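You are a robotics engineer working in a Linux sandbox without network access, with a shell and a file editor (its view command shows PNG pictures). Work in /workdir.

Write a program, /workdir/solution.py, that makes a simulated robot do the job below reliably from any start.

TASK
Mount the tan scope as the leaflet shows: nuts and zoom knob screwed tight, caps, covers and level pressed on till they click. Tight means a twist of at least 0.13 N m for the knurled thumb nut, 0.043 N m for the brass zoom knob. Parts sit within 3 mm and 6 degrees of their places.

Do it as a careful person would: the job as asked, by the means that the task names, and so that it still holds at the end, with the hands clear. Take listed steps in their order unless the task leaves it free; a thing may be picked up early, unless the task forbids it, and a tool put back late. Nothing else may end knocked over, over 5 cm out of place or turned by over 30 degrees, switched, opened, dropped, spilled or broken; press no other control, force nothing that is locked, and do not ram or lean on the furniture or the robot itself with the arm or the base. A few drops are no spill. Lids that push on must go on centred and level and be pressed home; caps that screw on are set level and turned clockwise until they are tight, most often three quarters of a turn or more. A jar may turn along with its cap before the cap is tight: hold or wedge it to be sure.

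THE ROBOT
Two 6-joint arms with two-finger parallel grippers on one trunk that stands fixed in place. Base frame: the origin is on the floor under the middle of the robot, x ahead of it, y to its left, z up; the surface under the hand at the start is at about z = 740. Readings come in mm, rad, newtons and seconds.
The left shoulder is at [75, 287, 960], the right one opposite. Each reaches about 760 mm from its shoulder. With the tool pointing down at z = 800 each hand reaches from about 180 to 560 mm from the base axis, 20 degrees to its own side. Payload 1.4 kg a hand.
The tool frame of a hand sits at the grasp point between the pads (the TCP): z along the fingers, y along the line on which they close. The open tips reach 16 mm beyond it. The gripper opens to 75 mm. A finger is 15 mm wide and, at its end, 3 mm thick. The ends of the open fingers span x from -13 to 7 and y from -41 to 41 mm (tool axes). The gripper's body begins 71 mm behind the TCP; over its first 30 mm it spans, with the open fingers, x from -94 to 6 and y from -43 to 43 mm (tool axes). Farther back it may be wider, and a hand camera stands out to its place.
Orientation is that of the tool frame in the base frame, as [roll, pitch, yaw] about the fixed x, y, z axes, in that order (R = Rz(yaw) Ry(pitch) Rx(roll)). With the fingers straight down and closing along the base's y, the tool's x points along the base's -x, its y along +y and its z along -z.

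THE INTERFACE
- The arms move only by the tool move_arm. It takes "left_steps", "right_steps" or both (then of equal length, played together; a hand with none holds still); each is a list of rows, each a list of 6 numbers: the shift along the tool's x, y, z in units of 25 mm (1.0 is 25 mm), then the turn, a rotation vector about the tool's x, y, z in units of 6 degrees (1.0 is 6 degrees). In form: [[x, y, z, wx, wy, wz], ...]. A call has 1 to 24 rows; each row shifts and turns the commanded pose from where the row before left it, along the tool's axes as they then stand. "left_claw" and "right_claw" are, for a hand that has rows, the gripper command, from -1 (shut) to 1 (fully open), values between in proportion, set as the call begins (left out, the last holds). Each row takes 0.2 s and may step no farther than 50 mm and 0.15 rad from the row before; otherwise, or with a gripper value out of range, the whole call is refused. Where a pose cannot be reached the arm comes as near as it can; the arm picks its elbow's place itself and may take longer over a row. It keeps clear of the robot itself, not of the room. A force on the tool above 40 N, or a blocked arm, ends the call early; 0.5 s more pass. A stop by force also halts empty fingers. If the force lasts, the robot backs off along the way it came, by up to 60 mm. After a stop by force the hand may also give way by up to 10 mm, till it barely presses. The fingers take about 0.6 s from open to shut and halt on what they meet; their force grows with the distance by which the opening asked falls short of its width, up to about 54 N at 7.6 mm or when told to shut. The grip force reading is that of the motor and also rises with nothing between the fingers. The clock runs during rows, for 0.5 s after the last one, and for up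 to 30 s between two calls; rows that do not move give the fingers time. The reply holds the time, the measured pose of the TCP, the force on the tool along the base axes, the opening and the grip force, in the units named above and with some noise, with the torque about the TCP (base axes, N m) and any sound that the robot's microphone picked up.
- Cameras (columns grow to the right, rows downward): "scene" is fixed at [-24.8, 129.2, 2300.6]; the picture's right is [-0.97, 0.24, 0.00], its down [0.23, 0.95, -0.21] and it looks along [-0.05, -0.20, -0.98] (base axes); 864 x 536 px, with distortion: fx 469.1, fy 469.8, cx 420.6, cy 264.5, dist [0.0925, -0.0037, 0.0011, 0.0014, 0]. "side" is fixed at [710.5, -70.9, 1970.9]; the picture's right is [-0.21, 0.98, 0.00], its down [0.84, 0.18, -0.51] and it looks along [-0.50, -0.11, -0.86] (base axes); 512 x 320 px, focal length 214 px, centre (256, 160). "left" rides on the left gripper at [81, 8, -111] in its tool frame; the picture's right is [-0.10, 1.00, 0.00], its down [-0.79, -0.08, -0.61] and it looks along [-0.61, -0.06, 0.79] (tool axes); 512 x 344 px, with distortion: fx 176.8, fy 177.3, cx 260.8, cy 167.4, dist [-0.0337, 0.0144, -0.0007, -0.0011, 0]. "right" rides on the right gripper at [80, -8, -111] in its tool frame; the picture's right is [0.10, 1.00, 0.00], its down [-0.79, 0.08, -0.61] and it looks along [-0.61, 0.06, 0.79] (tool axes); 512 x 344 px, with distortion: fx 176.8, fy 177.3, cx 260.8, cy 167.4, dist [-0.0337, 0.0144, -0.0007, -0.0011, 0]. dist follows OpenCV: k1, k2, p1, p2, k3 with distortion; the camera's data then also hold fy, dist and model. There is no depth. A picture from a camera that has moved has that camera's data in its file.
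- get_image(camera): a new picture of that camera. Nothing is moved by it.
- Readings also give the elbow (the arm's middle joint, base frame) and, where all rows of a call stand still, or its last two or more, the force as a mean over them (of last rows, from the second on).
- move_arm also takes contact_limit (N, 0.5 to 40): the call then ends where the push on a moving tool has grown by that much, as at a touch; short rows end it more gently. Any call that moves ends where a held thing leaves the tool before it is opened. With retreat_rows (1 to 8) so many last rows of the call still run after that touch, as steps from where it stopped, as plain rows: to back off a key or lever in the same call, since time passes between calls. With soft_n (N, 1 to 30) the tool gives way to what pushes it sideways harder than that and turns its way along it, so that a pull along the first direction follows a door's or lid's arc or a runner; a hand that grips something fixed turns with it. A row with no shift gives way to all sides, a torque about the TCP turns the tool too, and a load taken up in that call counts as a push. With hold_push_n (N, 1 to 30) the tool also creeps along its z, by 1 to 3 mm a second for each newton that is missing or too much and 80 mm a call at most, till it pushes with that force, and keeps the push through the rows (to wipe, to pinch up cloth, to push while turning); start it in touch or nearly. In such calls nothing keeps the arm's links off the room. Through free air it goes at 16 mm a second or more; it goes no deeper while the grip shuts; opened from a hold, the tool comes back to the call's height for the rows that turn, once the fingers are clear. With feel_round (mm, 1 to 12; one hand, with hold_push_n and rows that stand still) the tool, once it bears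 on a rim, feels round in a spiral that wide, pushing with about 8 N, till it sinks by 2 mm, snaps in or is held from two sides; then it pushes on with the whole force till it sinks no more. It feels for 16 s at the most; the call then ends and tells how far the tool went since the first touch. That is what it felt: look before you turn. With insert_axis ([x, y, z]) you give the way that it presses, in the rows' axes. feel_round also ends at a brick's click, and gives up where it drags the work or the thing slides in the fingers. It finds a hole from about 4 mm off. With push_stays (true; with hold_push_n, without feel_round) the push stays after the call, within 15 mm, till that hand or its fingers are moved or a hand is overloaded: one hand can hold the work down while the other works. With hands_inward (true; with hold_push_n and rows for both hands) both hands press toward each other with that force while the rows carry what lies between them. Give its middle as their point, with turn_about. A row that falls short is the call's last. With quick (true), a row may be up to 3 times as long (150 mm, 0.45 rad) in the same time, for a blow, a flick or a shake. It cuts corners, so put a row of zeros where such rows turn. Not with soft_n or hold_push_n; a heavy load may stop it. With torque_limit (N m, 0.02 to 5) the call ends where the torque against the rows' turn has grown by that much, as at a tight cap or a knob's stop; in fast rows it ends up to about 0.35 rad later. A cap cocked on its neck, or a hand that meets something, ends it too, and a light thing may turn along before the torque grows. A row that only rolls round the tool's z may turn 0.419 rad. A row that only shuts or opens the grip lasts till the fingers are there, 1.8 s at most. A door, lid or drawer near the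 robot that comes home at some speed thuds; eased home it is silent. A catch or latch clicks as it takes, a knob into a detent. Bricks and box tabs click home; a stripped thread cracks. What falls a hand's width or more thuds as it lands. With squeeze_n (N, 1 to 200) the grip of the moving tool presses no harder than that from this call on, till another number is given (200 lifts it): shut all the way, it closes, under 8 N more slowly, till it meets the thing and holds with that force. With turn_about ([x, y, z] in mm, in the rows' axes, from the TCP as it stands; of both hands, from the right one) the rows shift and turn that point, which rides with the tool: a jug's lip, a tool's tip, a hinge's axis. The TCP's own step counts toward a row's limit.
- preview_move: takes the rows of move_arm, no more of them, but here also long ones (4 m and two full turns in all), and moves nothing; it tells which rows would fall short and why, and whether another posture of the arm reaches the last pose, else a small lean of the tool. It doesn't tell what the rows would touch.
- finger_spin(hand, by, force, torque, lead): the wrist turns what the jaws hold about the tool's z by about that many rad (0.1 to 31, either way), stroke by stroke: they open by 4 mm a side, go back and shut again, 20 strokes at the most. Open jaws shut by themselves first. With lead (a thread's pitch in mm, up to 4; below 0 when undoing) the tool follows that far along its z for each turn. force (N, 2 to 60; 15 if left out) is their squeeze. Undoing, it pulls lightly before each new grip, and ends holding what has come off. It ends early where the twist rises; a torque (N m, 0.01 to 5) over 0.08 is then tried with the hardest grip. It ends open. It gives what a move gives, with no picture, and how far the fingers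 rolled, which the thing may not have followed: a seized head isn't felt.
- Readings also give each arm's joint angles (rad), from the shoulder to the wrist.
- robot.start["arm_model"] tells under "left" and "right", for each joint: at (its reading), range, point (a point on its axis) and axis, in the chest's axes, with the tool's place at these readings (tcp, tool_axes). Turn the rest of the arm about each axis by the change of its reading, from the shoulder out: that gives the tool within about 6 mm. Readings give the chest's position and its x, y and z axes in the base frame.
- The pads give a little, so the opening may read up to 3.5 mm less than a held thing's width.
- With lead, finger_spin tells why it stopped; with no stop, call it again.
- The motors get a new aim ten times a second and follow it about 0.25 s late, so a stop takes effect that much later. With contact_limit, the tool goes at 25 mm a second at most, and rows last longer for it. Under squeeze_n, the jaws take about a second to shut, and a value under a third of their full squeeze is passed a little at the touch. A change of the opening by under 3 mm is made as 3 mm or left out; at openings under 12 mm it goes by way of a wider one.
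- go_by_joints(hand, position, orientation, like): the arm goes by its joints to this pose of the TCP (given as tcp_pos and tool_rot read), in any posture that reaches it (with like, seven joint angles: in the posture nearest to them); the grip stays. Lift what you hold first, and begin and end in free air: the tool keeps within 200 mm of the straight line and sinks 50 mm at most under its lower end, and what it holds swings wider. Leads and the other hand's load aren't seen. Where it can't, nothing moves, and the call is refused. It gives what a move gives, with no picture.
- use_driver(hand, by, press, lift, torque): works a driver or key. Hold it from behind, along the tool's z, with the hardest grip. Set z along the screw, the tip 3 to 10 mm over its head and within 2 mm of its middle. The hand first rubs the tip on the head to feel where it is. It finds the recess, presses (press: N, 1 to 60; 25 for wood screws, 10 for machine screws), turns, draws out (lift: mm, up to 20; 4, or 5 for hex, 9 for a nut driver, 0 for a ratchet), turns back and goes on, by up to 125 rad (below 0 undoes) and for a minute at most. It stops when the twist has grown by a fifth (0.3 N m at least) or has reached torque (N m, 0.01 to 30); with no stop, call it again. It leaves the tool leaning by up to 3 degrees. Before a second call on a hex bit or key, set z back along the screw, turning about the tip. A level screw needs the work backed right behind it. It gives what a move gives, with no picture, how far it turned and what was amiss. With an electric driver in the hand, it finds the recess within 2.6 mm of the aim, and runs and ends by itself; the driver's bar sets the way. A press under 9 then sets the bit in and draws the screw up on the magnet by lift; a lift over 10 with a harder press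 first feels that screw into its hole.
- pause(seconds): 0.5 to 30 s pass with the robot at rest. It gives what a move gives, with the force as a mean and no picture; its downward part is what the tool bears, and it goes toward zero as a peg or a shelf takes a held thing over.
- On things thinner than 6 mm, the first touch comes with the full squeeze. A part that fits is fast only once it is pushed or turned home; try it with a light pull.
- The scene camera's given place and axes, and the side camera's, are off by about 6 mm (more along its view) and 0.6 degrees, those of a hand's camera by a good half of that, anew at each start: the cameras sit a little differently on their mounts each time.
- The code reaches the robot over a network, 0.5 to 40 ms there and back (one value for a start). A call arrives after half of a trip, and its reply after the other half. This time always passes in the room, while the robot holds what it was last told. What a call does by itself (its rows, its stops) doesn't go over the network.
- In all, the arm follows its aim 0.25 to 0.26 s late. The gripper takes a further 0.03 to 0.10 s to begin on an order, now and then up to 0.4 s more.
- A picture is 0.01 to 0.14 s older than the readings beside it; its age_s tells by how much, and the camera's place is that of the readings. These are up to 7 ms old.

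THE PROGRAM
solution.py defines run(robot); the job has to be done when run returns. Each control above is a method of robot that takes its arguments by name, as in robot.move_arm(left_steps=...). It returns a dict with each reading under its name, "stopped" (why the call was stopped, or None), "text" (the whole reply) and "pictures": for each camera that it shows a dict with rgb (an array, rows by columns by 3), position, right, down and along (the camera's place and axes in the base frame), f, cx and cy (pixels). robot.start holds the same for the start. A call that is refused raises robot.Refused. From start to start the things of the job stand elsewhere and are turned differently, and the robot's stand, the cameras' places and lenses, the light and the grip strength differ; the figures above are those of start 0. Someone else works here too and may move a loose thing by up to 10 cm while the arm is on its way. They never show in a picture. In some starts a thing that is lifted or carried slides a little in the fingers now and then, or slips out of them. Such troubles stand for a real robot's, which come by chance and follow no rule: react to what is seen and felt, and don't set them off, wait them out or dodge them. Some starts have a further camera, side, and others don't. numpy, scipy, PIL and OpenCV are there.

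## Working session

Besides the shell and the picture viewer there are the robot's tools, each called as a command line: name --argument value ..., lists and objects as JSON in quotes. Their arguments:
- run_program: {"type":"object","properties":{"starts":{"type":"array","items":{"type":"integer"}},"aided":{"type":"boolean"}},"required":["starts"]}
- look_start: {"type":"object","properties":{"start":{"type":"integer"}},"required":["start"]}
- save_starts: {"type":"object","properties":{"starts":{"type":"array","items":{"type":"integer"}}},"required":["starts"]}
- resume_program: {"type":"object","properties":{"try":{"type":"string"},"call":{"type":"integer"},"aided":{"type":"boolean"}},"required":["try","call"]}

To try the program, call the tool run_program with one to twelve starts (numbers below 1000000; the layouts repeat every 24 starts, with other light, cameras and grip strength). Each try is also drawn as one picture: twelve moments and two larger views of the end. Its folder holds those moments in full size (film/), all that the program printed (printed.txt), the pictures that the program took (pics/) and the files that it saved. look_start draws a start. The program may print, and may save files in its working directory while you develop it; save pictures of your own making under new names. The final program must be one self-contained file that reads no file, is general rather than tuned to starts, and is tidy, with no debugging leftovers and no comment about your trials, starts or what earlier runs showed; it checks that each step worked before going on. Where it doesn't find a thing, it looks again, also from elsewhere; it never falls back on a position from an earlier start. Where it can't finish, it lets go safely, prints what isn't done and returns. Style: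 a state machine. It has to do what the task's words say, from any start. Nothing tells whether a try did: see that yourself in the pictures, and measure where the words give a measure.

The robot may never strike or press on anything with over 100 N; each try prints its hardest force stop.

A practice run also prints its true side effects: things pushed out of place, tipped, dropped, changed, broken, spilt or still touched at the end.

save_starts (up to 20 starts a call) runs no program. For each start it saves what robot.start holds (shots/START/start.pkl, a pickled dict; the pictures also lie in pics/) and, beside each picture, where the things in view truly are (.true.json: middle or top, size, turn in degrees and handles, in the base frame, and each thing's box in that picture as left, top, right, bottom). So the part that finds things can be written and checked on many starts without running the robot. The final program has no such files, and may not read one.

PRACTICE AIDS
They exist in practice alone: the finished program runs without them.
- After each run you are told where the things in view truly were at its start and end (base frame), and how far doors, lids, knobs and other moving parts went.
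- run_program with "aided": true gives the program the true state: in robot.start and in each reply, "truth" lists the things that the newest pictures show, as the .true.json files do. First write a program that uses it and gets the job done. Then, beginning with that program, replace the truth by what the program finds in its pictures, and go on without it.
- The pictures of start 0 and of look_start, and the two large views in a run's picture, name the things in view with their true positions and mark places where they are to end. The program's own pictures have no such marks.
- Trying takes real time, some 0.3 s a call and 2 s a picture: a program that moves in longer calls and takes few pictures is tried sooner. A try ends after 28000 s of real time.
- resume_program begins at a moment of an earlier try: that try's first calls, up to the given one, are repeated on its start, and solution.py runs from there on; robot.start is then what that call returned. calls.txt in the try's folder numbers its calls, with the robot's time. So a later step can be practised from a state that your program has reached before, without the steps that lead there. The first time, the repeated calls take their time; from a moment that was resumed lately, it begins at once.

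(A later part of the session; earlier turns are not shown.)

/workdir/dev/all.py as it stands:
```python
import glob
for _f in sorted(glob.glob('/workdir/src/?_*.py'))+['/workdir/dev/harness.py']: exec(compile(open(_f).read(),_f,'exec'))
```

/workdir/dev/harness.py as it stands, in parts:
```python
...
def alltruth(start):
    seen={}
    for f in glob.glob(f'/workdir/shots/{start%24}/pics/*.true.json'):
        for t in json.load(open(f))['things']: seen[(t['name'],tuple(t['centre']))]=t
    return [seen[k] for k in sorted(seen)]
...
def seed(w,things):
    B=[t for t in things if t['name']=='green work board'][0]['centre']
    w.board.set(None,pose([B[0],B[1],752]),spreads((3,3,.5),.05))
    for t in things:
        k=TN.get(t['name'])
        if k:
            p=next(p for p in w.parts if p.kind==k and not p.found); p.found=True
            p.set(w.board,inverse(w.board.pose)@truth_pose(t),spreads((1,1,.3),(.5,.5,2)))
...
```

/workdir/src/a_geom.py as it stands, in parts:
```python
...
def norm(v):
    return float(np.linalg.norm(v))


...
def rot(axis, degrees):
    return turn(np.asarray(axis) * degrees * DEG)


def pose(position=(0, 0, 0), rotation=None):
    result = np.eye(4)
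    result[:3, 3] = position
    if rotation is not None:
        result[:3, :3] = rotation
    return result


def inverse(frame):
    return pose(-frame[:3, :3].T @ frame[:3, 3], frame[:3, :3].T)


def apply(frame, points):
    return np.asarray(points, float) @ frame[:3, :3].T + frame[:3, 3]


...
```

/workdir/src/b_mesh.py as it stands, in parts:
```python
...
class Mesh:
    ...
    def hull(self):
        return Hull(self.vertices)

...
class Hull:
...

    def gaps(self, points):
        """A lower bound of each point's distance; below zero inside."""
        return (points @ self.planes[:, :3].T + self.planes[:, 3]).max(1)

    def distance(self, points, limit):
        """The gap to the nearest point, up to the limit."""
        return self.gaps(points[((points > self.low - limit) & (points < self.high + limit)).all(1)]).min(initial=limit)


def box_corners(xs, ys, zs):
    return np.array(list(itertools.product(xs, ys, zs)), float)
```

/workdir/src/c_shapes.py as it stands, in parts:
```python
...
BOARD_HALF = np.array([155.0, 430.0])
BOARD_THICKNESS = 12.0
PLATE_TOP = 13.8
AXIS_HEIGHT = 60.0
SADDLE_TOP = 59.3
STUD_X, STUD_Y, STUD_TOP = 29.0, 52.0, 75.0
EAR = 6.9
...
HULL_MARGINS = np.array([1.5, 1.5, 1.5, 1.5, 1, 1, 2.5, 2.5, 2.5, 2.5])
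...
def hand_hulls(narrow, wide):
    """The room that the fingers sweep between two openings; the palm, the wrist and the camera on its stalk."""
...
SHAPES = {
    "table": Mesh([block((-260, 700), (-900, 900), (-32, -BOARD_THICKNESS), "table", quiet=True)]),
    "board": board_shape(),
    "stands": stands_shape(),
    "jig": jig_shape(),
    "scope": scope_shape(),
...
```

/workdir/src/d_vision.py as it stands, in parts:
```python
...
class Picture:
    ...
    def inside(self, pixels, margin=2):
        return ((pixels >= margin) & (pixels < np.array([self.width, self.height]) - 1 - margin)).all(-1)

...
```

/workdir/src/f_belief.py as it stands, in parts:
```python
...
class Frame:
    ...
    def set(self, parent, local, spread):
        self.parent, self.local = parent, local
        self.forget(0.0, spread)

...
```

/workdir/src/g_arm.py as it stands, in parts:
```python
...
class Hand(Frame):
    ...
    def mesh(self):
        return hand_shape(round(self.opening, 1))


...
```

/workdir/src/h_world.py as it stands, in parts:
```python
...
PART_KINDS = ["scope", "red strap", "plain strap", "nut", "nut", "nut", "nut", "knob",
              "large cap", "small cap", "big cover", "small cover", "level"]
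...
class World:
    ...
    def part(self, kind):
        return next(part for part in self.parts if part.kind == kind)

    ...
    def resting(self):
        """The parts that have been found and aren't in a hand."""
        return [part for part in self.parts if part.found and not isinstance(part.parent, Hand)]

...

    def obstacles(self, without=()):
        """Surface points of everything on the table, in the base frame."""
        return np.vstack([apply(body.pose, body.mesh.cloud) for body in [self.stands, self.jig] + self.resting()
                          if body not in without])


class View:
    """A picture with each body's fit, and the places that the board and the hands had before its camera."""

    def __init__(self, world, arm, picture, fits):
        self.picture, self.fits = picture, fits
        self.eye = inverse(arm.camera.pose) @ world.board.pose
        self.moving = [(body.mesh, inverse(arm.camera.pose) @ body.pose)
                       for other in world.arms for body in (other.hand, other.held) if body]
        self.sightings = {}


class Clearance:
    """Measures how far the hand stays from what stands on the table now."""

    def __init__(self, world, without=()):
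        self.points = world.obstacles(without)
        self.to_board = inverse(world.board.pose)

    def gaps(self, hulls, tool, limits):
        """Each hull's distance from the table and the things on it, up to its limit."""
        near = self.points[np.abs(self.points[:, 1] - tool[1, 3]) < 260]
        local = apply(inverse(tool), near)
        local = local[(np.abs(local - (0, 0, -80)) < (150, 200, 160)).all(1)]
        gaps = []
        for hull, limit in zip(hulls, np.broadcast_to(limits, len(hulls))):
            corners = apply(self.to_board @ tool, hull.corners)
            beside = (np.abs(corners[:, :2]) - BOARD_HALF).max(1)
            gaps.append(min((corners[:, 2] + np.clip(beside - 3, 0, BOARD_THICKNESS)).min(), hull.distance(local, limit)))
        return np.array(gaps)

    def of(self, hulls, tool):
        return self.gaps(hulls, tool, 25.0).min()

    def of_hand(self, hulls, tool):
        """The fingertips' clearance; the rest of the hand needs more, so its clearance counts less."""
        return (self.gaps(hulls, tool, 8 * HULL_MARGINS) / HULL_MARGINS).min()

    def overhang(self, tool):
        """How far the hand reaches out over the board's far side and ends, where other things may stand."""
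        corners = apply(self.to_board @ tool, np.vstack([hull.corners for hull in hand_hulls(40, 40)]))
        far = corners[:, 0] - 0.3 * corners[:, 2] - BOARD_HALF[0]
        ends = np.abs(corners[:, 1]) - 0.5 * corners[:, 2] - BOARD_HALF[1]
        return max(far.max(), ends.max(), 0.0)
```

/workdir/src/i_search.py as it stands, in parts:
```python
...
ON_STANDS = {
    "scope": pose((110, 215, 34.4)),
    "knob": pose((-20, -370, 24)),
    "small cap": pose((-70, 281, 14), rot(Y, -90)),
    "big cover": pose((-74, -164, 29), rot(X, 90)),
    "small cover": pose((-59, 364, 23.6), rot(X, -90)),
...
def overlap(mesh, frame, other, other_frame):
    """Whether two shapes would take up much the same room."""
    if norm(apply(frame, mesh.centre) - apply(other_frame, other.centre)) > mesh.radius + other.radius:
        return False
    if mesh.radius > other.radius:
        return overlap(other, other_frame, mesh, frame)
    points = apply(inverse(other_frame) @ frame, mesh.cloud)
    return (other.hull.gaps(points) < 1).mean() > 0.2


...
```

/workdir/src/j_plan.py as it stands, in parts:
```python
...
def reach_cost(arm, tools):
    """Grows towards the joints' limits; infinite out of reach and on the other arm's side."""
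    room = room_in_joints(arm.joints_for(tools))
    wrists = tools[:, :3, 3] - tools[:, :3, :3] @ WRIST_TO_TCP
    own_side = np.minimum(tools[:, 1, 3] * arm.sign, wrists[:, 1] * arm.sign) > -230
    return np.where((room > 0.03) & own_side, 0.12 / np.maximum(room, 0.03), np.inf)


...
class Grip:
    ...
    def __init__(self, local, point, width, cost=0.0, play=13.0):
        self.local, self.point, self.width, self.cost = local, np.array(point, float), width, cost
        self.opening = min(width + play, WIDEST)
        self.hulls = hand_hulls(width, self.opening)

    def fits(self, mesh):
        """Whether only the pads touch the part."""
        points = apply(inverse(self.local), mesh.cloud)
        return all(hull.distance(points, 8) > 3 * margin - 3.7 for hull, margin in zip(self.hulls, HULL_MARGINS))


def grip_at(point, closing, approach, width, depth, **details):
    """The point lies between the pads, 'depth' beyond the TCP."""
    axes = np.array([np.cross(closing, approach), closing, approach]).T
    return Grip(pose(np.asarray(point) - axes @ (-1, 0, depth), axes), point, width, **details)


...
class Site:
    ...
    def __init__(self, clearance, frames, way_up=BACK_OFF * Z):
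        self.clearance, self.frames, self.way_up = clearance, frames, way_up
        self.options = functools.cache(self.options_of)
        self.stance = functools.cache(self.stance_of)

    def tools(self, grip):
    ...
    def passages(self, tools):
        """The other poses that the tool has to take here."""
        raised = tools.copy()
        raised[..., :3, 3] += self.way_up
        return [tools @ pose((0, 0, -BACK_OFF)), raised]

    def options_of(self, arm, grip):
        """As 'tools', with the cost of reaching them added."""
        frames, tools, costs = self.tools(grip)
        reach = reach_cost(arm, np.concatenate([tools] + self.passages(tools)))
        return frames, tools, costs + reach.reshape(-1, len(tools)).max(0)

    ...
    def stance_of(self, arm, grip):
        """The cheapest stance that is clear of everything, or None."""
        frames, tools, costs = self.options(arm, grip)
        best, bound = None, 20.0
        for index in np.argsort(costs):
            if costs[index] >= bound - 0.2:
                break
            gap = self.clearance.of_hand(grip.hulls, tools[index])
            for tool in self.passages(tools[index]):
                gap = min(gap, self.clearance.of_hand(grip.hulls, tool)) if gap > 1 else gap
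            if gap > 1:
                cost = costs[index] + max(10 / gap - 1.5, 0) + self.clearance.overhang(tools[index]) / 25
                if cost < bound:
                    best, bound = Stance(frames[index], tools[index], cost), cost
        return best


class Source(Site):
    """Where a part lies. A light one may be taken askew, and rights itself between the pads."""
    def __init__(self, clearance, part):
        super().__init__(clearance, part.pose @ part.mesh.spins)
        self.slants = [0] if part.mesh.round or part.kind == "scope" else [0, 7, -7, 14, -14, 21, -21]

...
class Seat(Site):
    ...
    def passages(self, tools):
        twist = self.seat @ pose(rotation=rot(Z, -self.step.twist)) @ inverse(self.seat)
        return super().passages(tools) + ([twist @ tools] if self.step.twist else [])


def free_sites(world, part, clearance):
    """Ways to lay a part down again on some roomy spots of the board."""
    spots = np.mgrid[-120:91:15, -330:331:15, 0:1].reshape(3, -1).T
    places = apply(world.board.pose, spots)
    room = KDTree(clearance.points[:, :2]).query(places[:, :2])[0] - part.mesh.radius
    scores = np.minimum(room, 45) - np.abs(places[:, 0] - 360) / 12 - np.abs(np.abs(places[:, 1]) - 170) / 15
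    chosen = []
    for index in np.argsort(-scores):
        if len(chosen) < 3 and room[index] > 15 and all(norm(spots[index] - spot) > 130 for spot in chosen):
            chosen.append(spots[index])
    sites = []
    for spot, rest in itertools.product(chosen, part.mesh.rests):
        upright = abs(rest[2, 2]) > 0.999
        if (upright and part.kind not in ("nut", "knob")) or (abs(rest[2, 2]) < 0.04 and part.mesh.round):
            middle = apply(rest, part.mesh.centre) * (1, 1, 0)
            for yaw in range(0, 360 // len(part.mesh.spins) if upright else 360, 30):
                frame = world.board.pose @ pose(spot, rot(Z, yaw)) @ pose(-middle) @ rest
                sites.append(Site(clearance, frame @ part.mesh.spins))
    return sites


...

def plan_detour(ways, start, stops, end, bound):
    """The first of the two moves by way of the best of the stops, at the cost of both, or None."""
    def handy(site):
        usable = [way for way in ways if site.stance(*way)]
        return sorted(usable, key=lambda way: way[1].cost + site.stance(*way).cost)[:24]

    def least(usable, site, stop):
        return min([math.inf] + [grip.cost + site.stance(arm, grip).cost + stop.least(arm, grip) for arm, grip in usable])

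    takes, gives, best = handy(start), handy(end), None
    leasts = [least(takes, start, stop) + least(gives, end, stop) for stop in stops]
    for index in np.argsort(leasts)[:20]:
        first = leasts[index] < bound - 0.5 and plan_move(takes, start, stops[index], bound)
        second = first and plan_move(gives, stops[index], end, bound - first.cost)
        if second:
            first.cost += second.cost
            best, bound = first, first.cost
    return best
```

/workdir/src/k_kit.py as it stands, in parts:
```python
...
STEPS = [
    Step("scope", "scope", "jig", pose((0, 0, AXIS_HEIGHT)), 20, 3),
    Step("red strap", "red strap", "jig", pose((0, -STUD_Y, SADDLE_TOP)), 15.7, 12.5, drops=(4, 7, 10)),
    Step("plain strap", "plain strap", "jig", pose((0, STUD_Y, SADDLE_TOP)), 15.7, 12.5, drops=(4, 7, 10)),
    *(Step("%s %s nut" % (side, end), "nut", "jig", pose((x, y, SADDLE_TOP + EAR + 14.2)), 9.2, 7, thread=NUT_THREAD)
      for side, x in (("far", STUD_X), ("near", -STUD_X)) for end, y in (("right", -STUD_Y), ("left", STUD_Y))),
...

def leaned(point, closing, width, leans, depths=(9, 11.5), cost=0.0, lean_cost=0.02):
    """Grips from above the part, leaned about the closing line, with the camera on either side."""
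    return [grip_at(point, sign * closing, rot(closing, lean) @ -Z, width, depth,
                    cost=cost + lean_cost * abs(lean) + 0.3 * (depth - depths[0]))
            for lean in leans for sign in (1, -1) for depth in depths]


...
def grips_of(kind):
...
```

```bash
cd /workdir; pkill -f t6.py; cat > dev/t13.py <<'E'
exec(open('/workdir/dev/all.py').read())
class Fake:
    def __init__(s,start): s.start=pickle.load(open(f'/workdir/shots/{start}/start.pkl','rb'))
for arg in sys.argv[1:]:
    st,name,*fl=arg.split(':'); st=int(st)
    w=World(Fake(st)); seed(w,alltruth(st)); done=[]
    for si,step in enumerate(STEPS):
        p=[p for p in w.parts if p.kind==step.kind and p not in done][0]; done.append(p)
        host=w.jig if step.host=='jig' else w.part(step.host); seat=host.pose@step.seat
        if si==int(name):
            if fl: p.local=p.local@pose(rotation=rot(X,180))
            cl=Clearance(w,[p]); A=Source(cl,p); res=[]
            print(arg,p.kind,'at',p.local[:3,3],'abs',p.pose[:2,3],'x',p.pose[:3,0],'z',p.pose[:3,2],'near',[(q.kind,(q.local[:2,3]-p.local[:2,3]).astype(int)) for q in w.parts if q is not p and norm(q.pose[:3,3]-p.pose[:3,3])<95])
            for a in w.arms:
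                for g in grips_of(p.kind):
                    fr,tl,cs=A.options(a,g)
                    for T,c in zip(tl,cs):
                        if c<20:
                            G=np.min([cl.gaps(g.hulls,t,8*HULL_MARGINS)/HULL_MARGINS for t in [T]+A.passages(T)],0); res.append((G.min(),a.side,g.width,round(c,1),G.argmin(),T[:3,2].round(2),T[:3,0].round(2)))
            res.sort(key=lambda r:-r[0]); print('  reach',len(res))
            for r in res[:3]: print('  %.1f'%r[0],*r[1:])
        p.local=inverse(w.board.pose)@seat
E
export OMP_NUM_THREADS=1; python3 dev/t13.py 0:1 4:12 9:2 12:2 14:4:f 14:6 15:6 15:12 18:1 12:5
```

```text
0:1 red strap at [  13.  -145.    -0.3] abs [ 443. -225.] x [1.   0.05 0.  ] z [0. 0. 1.] near [('big cover', array([-87, -19]))]
  reach 670
  -1.9 right 71.6 0.3 3 [-0.03  0.5  -0.87] [-0.05  0.86  0.5 ]
  -2.4 right 71.6 0.3 6 [-0.01  0.26 -0.97] [-0.05  0.96  0.26]
  -2.6 right 71.6 0.3 6 [-0.01  0.26 -0.97] [-0.05  0.96  0.26]
4:12 level at [ 166.13 -333.72   -4.  ] abs [ 596.13 -363.72] x [-0.47  0.88  0.  ] z [0.88 0.47 0.  ] near []
  reach 0
9:2 plain strap at [ 168.95 -442.18   -2.  ] abs [ 548.95 -472.18] x [-0.02  1.    0.  ] z [1.   0.02 0.  ] near []
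  reach 0
12:2 plain strap at [ -19. -156.    0.] abs [ 411. -136.] x [ 0.03 -1.    0.  ] z [0. 0. 1.] near [('nut', array([44, -3])), ('big cover', array([-55,  -8]))]
  reach 316
  -3.6 left 71.6 0.5 4 [ 0.71  0.02 -0.71] [-0.71 -0.02 -0.71]
  -3.6 right 71.6 0.2 4 [ 0.71  0.02 -0.71] [-0.71 -0.02 -0.71]
  -4.3 right 19.6 1.5 4 [ 0.1   0.35 -0.93] [-0.07  0.94  0.34]
14:4:f nut at [  79.  -443.    -1.7] abs [ 459. -573.] x [ 0. -0. -1.] z [-0.03  1.   -0.  ] near []
  reach 358
  -2.2 right 29 1.3 4 [ 0. -0. -1.] [-1.   -0.03  0.  ]
  -3.4 right 29 0.5 4 [ 0.17  0.01 -0.98] [-0.98 -0.03 -0.17]
  -4.6 right 29 0.4 4 [ 0.34  0.01 -0.94] [-0.94 -0.03 -0.34]
14:6 nut at [173.   71.   -1.7] abs [553. -59.] x [-0.  0. -1.] z [-0.57  0.82  0.  ] near []
  reach 596
  -4.6 right 29 0.7 4 [ 0.28  0.2  -0.94] [-0.77 -0.54 -0.34]
  -5.1 left 20.4 3.5 5 [ 0.15 -0.68 -0.72] [-0.62  0.5  -0.6 ]
  -5.5 left 20.4 3.2 5 [ 0.26 -0.75 -0.6 ] [-0.58  0.38 -0.72]
15:6 nut at [ 172.  -172.    -1.7] abs [ 602. -302.] x [-0.  0. -1.] z [-0.47  0.88  0.  ] near [('level', array([ 5, 65]))]
  reach 471
  -4.6 right 29 0.7 4 [ 0.3   0.16 -0.94] [-0.83 -0.44 -0.34]
  -5.4 right 20.4 2.5 4 [ 0.1  -0.51 -0.85] [ 0.48 -0.72  0.49]
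  -5.4 right 20.4 1.6 4 [ 0.  0. -1.] [ 0.47 -0.88  0.  ]
15:12 level at [ 177.41 -106.03   -4.  ] abs [ 607.41 -236.03] x [-0.9  -0.44  0.  ] z [-0.44  0.9   0.  ] near []
  reach 134
  -7.8 right 29.2 1.5 4 [ 0.11 -0.23 -0.97] [ 0.42 -0.87  0.26]
  -8.6 right 29.2 1.0 4 [ 0.22 -0.45 -0.87] [ 0.38 -0.78  0.5 ]
  -9.6 right 29.2 1.9 4 [ 0.11  0.05 -0.99] [ 0.44 -0.9   0.  ]
18:1 red strap at [194.51 -69.29  -2.  ] abs [ 624.51 -149.29] x [ 0.05 -1.    0.  ] z [-1.   -0.05  0.  ] near []
  reach 357
  -0.7 right 71.6 1.7 8 [ 0.49  0.13 -0.86] [-0.87  0.02 -0.5 ]
  -1.6 right 71.6 0.6 8 [ 0.5   0.03 -0.87] [-0.86 -0.05 -0.5 ]
  -2.3 right 71.6 0.6 8 [ 0.5   0.03 -0.87] [-0.86 -0.05 -0.5 ]
12:5 nut at [  25.  -159.    10.3] abs [ 455. -139.] x [-0.  0. -1.] z [-0.96  0.28  0.  ] near []
  reach 540
  -3.7 right 29 2.9 5 [ 0.14  0.48 -0.87] [0.24 0.83 0.5 ]
  -4.1 right 20.4 0.6 4 [-0.17  0.05 -0.98] [-0.95  0.27  0.17]
  -4.2 right 29 2.0 6 [ 0.18  0.62 -0.77] [0.21 0.74 0.64]
```

```bash
cd /workdir; python3 - <<'E'
s=open('src/b_mesh.py').read()
a=s.index("    def gaps(self, points):"); b=s.index("def box_corners")
s=s[:a]+'''    def gaps(self, points):
        """A lower bound of the distance of each point, a column each; below zero inside."""
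        return (self.planes[:, :3] @ points + self.planes[:, 3:]).max(0)

    def distance(self, points, limit):
        """The gap to the nearest point, up to the limit."""
        return self.gaps(within(points, self.low - limit, self.high + limit)).min(initial=limit)


def within(points, low, high):
    """Those of the points, a column each, that lie in a box."""
    return points.compress(((points > np.c_[low]) & (points < np.c_[high])).all(0), 1)


'''+s[b:]
s=s.replace("(points > np.c_[low]) & (points < np.c_[high])","(points > low[:, None]) & (points < high[:, None])")
open('src/b_mesh.py','w').write(s)
s=open('src/i_search.py').read()
s=s.replace("other.hull.gaps(points)","other.hull.gaps(points.T)")
open('src/i_search.py','w').write(s)

s=open('src/h_world.py').read()
a=s.index("    def obstacles(self"); b=s.index("class View:")
s=s[:a].rstrip()+'\n\n\n'+s[b:]
a=s.index("class Clearance:"); b=s.index("    def overhang")
s=s[:a]+'''class Clearance:
    """Measures how far the hand stays from what stands on the table now, and from some (mesh, pose) pairs."""

    def __init__(self, world, without=(), besides=()):
        things = [(body.mesh, body.pose) for body in [world.stands, world.jig] + world.resting() if body not in without]
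        self.things = np.vstack([apply(frame, mesh.cloud) for mesh, frame in things + list(besides)])
        self.points = np.vstack([self.things, apply(world.board.pose, BOARD_RIM)]).T.copy()
        self.to_board = inverse(world.board.pose)

    def over_floor(self, corners, tools):
        """How far each corner is from the board and the table, at one tool pose or a stack of them."""
        frames = self.to_board @ tools
        x, y, z = np.moveaxis(frames[..., :3, :3] @ corners.T + frames[..., :3, 3:], -2, 0)
        beside = np.maximum(np.abs(x) - BOARD_HALF[0], np.abs(y) - BOARD_HALF[1])
        return np.minimum(z + BOARD_THICKNESS, np.maximum(z, beside))

    def gaps(self, hulls, tool, limits):
        """Each hull's distance from the table and the things on it, up to its limit."""
        corners = [hull.corners for hull in hulls]
        every, starts = np.vstack(corners), np.cumsum([0] + [len(part) for part in corners[:-1]])
        floors = np.minimum.reduceat(self.over_floor(every, tool), starts)
        extent, undo = apply(tool, every), inverse(tool)
        near = undo[:3, :3] @ within(self.points, extent.min(0) - 25, extent.max(0) + 25) + undo[:3, 3:]
        return np.minimum(floors, [hull.distance(near, limit) for hull, limit in zip(hulls, limits)])

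    def of(self, hulls, tool):
        return self.gaps(hulls, tool, [25.0] * len(hulls)).min()

    def of_hand(self, hulls, tool):
        """The fingertips' clearance; the rest of the hand needs more, so its clearance counts less."""
        return (self.gaps(hulls, tool, 8 * HULL_MARGINS) / HULL_MARGINS).min()

'''+s[b:]
open('src/h_world.py','w').write(s)

s=open('src/c_shapes.py').read()
s=s.replace('''BOARD_THICKNESS = 12.0
''','''BOARD_THICKNESS = 12.0
BOARD_RIM = np.array([(x * BOARD_HALF[0], y * BOARD_HALF[1], 0) for side in (-1, 1) for along in np.linspace(-1, 1, 300)
                      for x, y in ((side, along), (along, side))])
''')
open('src/c_shapes.py','w').write(s)

s=open('src/j_plan.py').read()
s=s.replace("points = apply(inverse(self.local), mesh.cloud)","points = apply(inverse(self.local), mesh.cloud).T")
s=s.replace('''        self.options = functools.cache(self.options_of)
        self.stance = functools.cache(self.stance_of)
''','''        self.leasts, self.stances = {}, {}
''')
a=s.index("    def options_of("); b=s.index("        best, bound = None, 20.0")
s=s[:a]+'''    def options(self, arm, grip):
        """As 'tools', with the cost of reaching them added."""
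        frames, tools, costs = self.tools(grip)
        reach = reach_cost(arm, np.concatenate([tools] + self.passages(tools)))
        above = self.clearance.over_floor(grip.corners, tools).min(1) > 1
        return frames, tools, np.where(above, costs + reach.reshape(-1, len(tools)).max(0), np.inf)

    def least(self, arm, grip):
        """A lower bound of the stance's cost."""
        if (arm, grip) not in self.leasts:
            self.leasts[arm, grip] = self.options(arm, grip)[2].min()
        return self.leasts[arm, grip]

    def stance(self, arm, grip):
        """The cheapest stance that is clear of everything, or None."""
        if (arm, grip) not in self.stances:
            self.stances[arm, grip] = self.best_stance(arm, grip)
        return self.stances[arm, grip]

    def best_stance(self, arm, grip):
        frames, tools, costs = self.options(arm, grip)
'''+s[b:]
s=s.replace('''        self.hulls = hand_hulls(width, self.opening)
''','''        self.hulls = hand_hulls(width, self.opening)
        self.corners = np.vstack([hull.corners for hull in self.hulls])
''')
s=s.replace("[0, 7, -7, 14, -14, 21, -21]","[0, 7, -7, 14, -14, 21, -21, 28, -28]")
s=s.replace("KDTree(clearance.points[:, :2])","KDTree(clearance.things[:, :2])")
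s=s.replace('''(abs(rest[2, 2]) < 0.04 and part.mesh.round):''','''abs(rest[2, 1 + part.mesh.round]) > 0.999:''') if False else s
s=s.replace('''        upright = abs(rest[2, 2]) > 0.999
        if (upright and part.kind not in ("nut", "knob")) or (abs(rest[2, 2]) < 0.04 and part.mesh.round):''','''        upright = rest[2, 2] > 0.999 and part.kind not in ("nut", "knob")
        if upright or abs(rest[2, 2]) < 0.04 and (part.mesh.round or abs(rest[2, 1]) > 0.999):''')
s=s.replace('''def plan_detour(''','''def least_cost(ways, site, bound):
    """What the cheapest stance at a site costs, up to the bound."""
    for arm, grip in sorted(ways, key=lambda way: way[1].cost + site.least(*way)):
        if grip.cost + site.least(arm, grip) < bound and site.stance(arm, grip):
            bound = min(bound, grip.cost + site.stance(arm, grip).cost)
    return bound


def plan_detour(''')
s=s.replace('''        usable = [way for way in ways if site.stance(*way)]
        return sorted(usable, key=lambda way: way[1].cost + site.stance(*way).cost)[:24]''','''        usable = [way for way in ways if site.least(*way) < bound and site.stance(*way)]
        return sorted(usable, key=lambda way: way[1].cost + site.stance(*way).cost)[:30]''')
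open('src/j_plan.py','w').write(s)

s=open('src/k_kit.py').read()
a=s.index("def leaned(")
s=s[:a]+'''def leaned(point, closing, width, leans, depths=(9, 11.5), cost=0.0, lean_cost=0.02, start=-Z, **details):
    """Grips from above the part, leaned about the closing line, with the camera on either side."""
    return [grip_at(point, sign * closing, rot(closing, lean) @ start, width, depth,
                    cost=cost + lean_cost * abs(lean) + 0.3 * (depth - depths[0]), **details)
            for lean in leans for sign in (1, -1) for depth in depths]


def round_grips(height, width, length, depths=(9, 11)):
    """Grips across a round part at some height of it, also for tight places, and grips from end to end."""
    rim = (-max(width / 2 - 7, 0), 0, 0)
    return (leaned((0, 0, height), Y, width, range(0, 181, 10), depths, lean_cost=0)
            + leaned((0, 0, height), Y, width, range(0, 181, 15), depths[-1:], cost=3, lean_cost=0, play=6)
            + leaned(rim, Z, length, [0], (9, 11.5), cost=2, start=X))


@functools.cache
def grips_of(kind):
    slight, steep, sideways = range(0, 51, 10), range(0, 136, 15), range(-45, 46, 15)
    ends = leaned((0, 0, 4.5), X, 71.6, steep, (9, 12), cost=6, lean_cost=0)
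    ears = [grip for x in (-28, 28) for grip in leaned((x, -1, EAR / 2), Z, EAR, sideways, (9,), cost=1, start=Y)]
    grips = {
        "scope": lambda: leaned((-6, 0, 0), X, 48.4, range(-40, 41, 10), (9,)) + [
            grip for angle in (0, 45, 90, 135)
            for grip in leaned((0, 0, 27), rot(Z, angle) @ X, 22, range(-30, 31, 10), (9,), cost=4)],
        "red strap": lambda: (leaned((0, 0, 22), Y, 19.6, slight) + ends + ears
                              + leaned((0, 0, 24.5), X, 21.6, steep, (10, 12), cost=1, lean_cost=0)),
        "plain strap": lambda: leaned((0, 0, 17.5), Y, 19.6, slight, (8,)) + ends + ears,
        "level": lambda: (leaned((0, 0, 15), Y, 15.2, slight, (10, 12))
                          + leaned((0, 0, 14), X, 29.2, steep, (10, 12), cost=0.5, lean_cost=0)
                          + leaned((0, -1, 14), Z, 12, sideways, (9, 11.5), cost=2, start=Y)),
        "nut": lambda: round_grips(8.7, 20.4, 29),
        "knob": lambda: round_grips(10, 14, 34, (9, 12)),
        "large cap": lambda: round_grips(2.5, 33.8, 20),
        "small cap": lambda: round_grips(2.5, 28, 19.4),
        "big cover": lambda: round_grips(1, 58, 17.4, (8,)),
        "small cover": lambda: round_grips(1, 47.2, 17.4, (8,)),
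    }[kind]()
    return [grip for grip in grips if grip.fits(SHAPES[kind])]


'''
open('src/k_kit.py','w').write(s)
E
cat > dev/t6.py <<'E'
exec(open('/workdir/dev/all.py').read())
class Fake:
    def __init__(s,start): s.start=pickle.load(open(f'/workdir/shots/{start}/start.pkl','rb'))
if len(sys.argv)<2: print({k:len(grips_of(k)) for k in set(PART_KINDS)})
for st in map(int,sys.argv[1:]):
    w=World(Fake(st)); seed(w,alltruth(st)); out=[]; t=time.time(); done=[]; sc=w.part('scope')
    for p in w.parts:
        if p.kind in ON_STANDS: continue
        ways=[(a,g) for a in w.arms for g in grips_of(p.kind)]; r=''
        for f in range(2 if p.kind=='nut' else 1):
            after=least_cost(ways,Source(Clearance(w,[p,sc],[(sc.mesh,w.jig.pose@STEPS[0].seat)]),p),30)
            now=least_cost(ways,Source(Clearance(w,[p]),p),30) if after>5 else -1
            r+=' %.0f'%after+('<%.0f'%now if now>=0 else '')
            p.local=p.local@pose(rotation=rot(X,180*(p.kind=='nut')))
        out.append(p.kind[:2]+r)
    print(st,w.board.pose[:2,3].astype(int),' | '.join(out),'%.0fs'%(time.time()-t),flush=True)
E
export OMP_NUM_THREADS=1; python3 dev/t6.py; (timeout 500 python3 dev/t6.py $(seq 0 11) > /tmp/a.txt 2>&1 &  timeout 500 python3 dev/t6.py $(seq 12 23) > /tmp/b.txt 2>&1; wait); cat /tmp/a.txt /tmp/b.txt
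```

```text
{'small cap': 106, 'small cover': 68, 'knob': 106, 'level': 64, 'large cap': 106, 'scope': 60, 'plain strap': 66, 'big cover': 68, 'nut': 106, 'red strap': 105}
0 [430 -80] re 30<0 | pl 4 | nu 2 3 | nu 1 1 | nu 2 3 | nu 3 3 | la 0 | le 3 2s
1 [430 -80] re 1 | pl 2 | nu 1 1 | nu 1 1 | nu 1 2 | nu 4 5 | la 0 | le 1 1s
2 [430 -30] re 5 | pl 5 | nu 1 1 | nu 2 3 | nu 1 1 | nu 1 1 | la 0 | le 0 1s
3 [430  70] re 1 | pl 5<5 | nu 1 1 | nu 1 1 | nu 1 1 | nu 7<3 7<1 | la 0 | le 0 1s
4 [430 -30] re 0 | pl 0 | nu 4 4 | nu 1 2 | nu 1 1 | nu 3 3 | la 0 | le 9<9 1s
5 [430 -30] re 0 | pl 1 | nu 1 1 | nu 1 1 | nu 5 10<10 | nu 3 3 | la 0 | le 0 1s
6 [ 430 -130] re 0 | pl 3 | nu 1 2 | nu 3 1 | nu 2 2 | nu 1 1 | la 2 | le 0 1s
7 [380 -80] re 0 | pl 2 | nu 1 1 | nu 1 1 | nu 2 2 | nu 2 2 | la 0 | le 2 1s
8 [380  70] re 1 | pl 0 | nu 3 4 | nu 1 1 | nu 1 3 | nu 3 4 | la 0 | le 0 1s
9 [380 -30] re 0 | pl 6<6 | nu 1 1 | nu 2 2 | nu 1 3 | nu 3 3 | la 0 | le 0 1s
10 [ 380 -130] re 2 | pl 0 | nu 1 1 | nu 2 2 | nu 4 3 | nu 2 2 | la 0 | le 2 1s
11 [430 -80] re 1 | pl 0 | nu 3 1 | nu 4 4 | nu 1 1 | nu 4 2 | la 1 | le 0 1s
12 [430  20] re 0 | pl 30<3 | nu 1 1 | nu 1 1 | nu 30<1 2 | nu 1 1 | la 0 | le 2 2s
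13 [430  70] re 0 | pl 0 | nu 1 1 | nu 1 1 | nu 5 4 | nu 3 3 | la 1 | le 3 1s
14 [ 380 -130] re 0 | pl 2 | nu 1 1 | nu 3 30<30 | nu 2 3 | nu 30<30 11<11 | la 0 | le 2 1s
15 [ 430 -130] re 1 | pl 10<10 | nu 1 1 | nu 2 2 | nu 4 4 | nu 30<30 13<13 | la 0 | le 30<30 1s
16 [430 -80] re 2 | pl 2 | nu 1 1 | nu 1 1 | nu 5 5<3 | nu 1 1 | la 0 | le 1 1s
17 [480 -30] re 0 | pl 2 | nu 1 1 | nu 1 1 | nu 1 1 | nu 2 2 | la 7<1 | le 1 1s
18 [430 -80] re 9<9 | pl 3 | nu 1 1 | nu 2 2 | nu 1 1 | nu 1 2 | la 0 | le 1 1s
19 [430  20] re 1 | pl 0 | nu 1 1 | nu 2 3 | nu 2 3 | nu 8<8 8<8 | la 0 | le 1 1s
20 [430 -30] re 0 | pl 5 | nu 1 1 | nu 1 1 | nu 2 3 | nu 5 5 | la 2 | le 0 1s
21 [480  20] re 1 | pl 0 | nu 1 1 | nu 1 2 | nu 1 4 | nu 3 4 | la 0 | le 0 1s
22 [430  70] re 1 | pl 2 | nu 1 1 | nu 1 1 | nu 3 3 | nu 4 4 | la 3 | le 1 1s
23 [430 -80] re 1 | pl 2 | nu 1 1 | nu 1 1 | nu 2 2 | nu 3 3 | la 0 | le 0 1s
```

```bash
cd /workdir && ls src dev runs && wc -l src/* dev/*.py
```

```text
dev:
P.pkl
all.py
ba.py
colours.py
e1.py
e2.py
e3.py
e4.py
errm.py
fitall.py
fitfinger.py
harness.py
lib0.py
mk.sh
mont.py
ov.py
pm.py
show.py
t1.py
t10.py
t11.py
t12.py
t13.py
t2.py
t3.py
t4.py
t5.py
t6.py
t7.py
t8.py
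t9.py
tr.py
x1.py
x2.py
x3.py
x4.py
x5.py
x6.py
x7.py
x8.py
x9.py
xlib.py
zoom.py

runs:
002_start1
004_start0
005_start7
006_start5
007_start16
007_start2
007_start9
008_start1
009_start1
010_start1
011_start1
012_start1
013_start1
014_start1
015_start1
016_start1
017_start1
018_start1
019_start1
020_start1

src:
a_geom.py
b_mesh.py
c_shapes.py
d_vision.py
e_kinematics.py
f_belief.py
g_arm.py
h_world.py
i_search.py
j_plan.py
k_kit.py
    91 src/a_geom.py
   229 src/b_mesh.py
   158 src/c_shapes.py
   330 src/d_vision.py
    76 src/e_kinematics.py
   165 src/f_belief.py
   145 src/g_arm.py
   200 src/h_world.py
   215 src/i_search.py
   268 src/j_plan.py
    83 src/k_kit.py
     2 dev/all.py
   130 dev/ba.py
    21 dev/colours.py
    24 dev/e1.py
    48 dev/e2.py
    20 dev/e3.py
    28 dev/e4.py
    29 dev/errm.py
    13 dev/fitall.py
    48 dev/fitfinger.py
    95 dev/harness.py
    67 dev/lib0.py
    16 dev/mont.py
     7 dev/ov.py
    76 dev/pm.py
    22 dev/show.py
    16 dev/t1.py
    12 dev/t10.py
     8 dev/t11.py
    14 dev/t12.py
    22 dev/t13.py
    12 dev/t2.py
     8 dev/t3.py
    14 dev/t4.py
     8 dev/t5.py
    16 dev/t6.py
    19 dev/t7.py
    24 dev/t8.py
    10 dev/t9.py
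     8 dev/tr.py
    19 dev/x1.py
    22 dev/x2.py
    13 dev/x3.py
    20 dev/x4.py
    13 dev/x5.py
    18 dev/x6.py
     9 dev/x7.py
    17 dev/x8.py
    24 dev/x9.py
   133 dev/xlib.py
    10 dev/zoom.py
  3095 total
```

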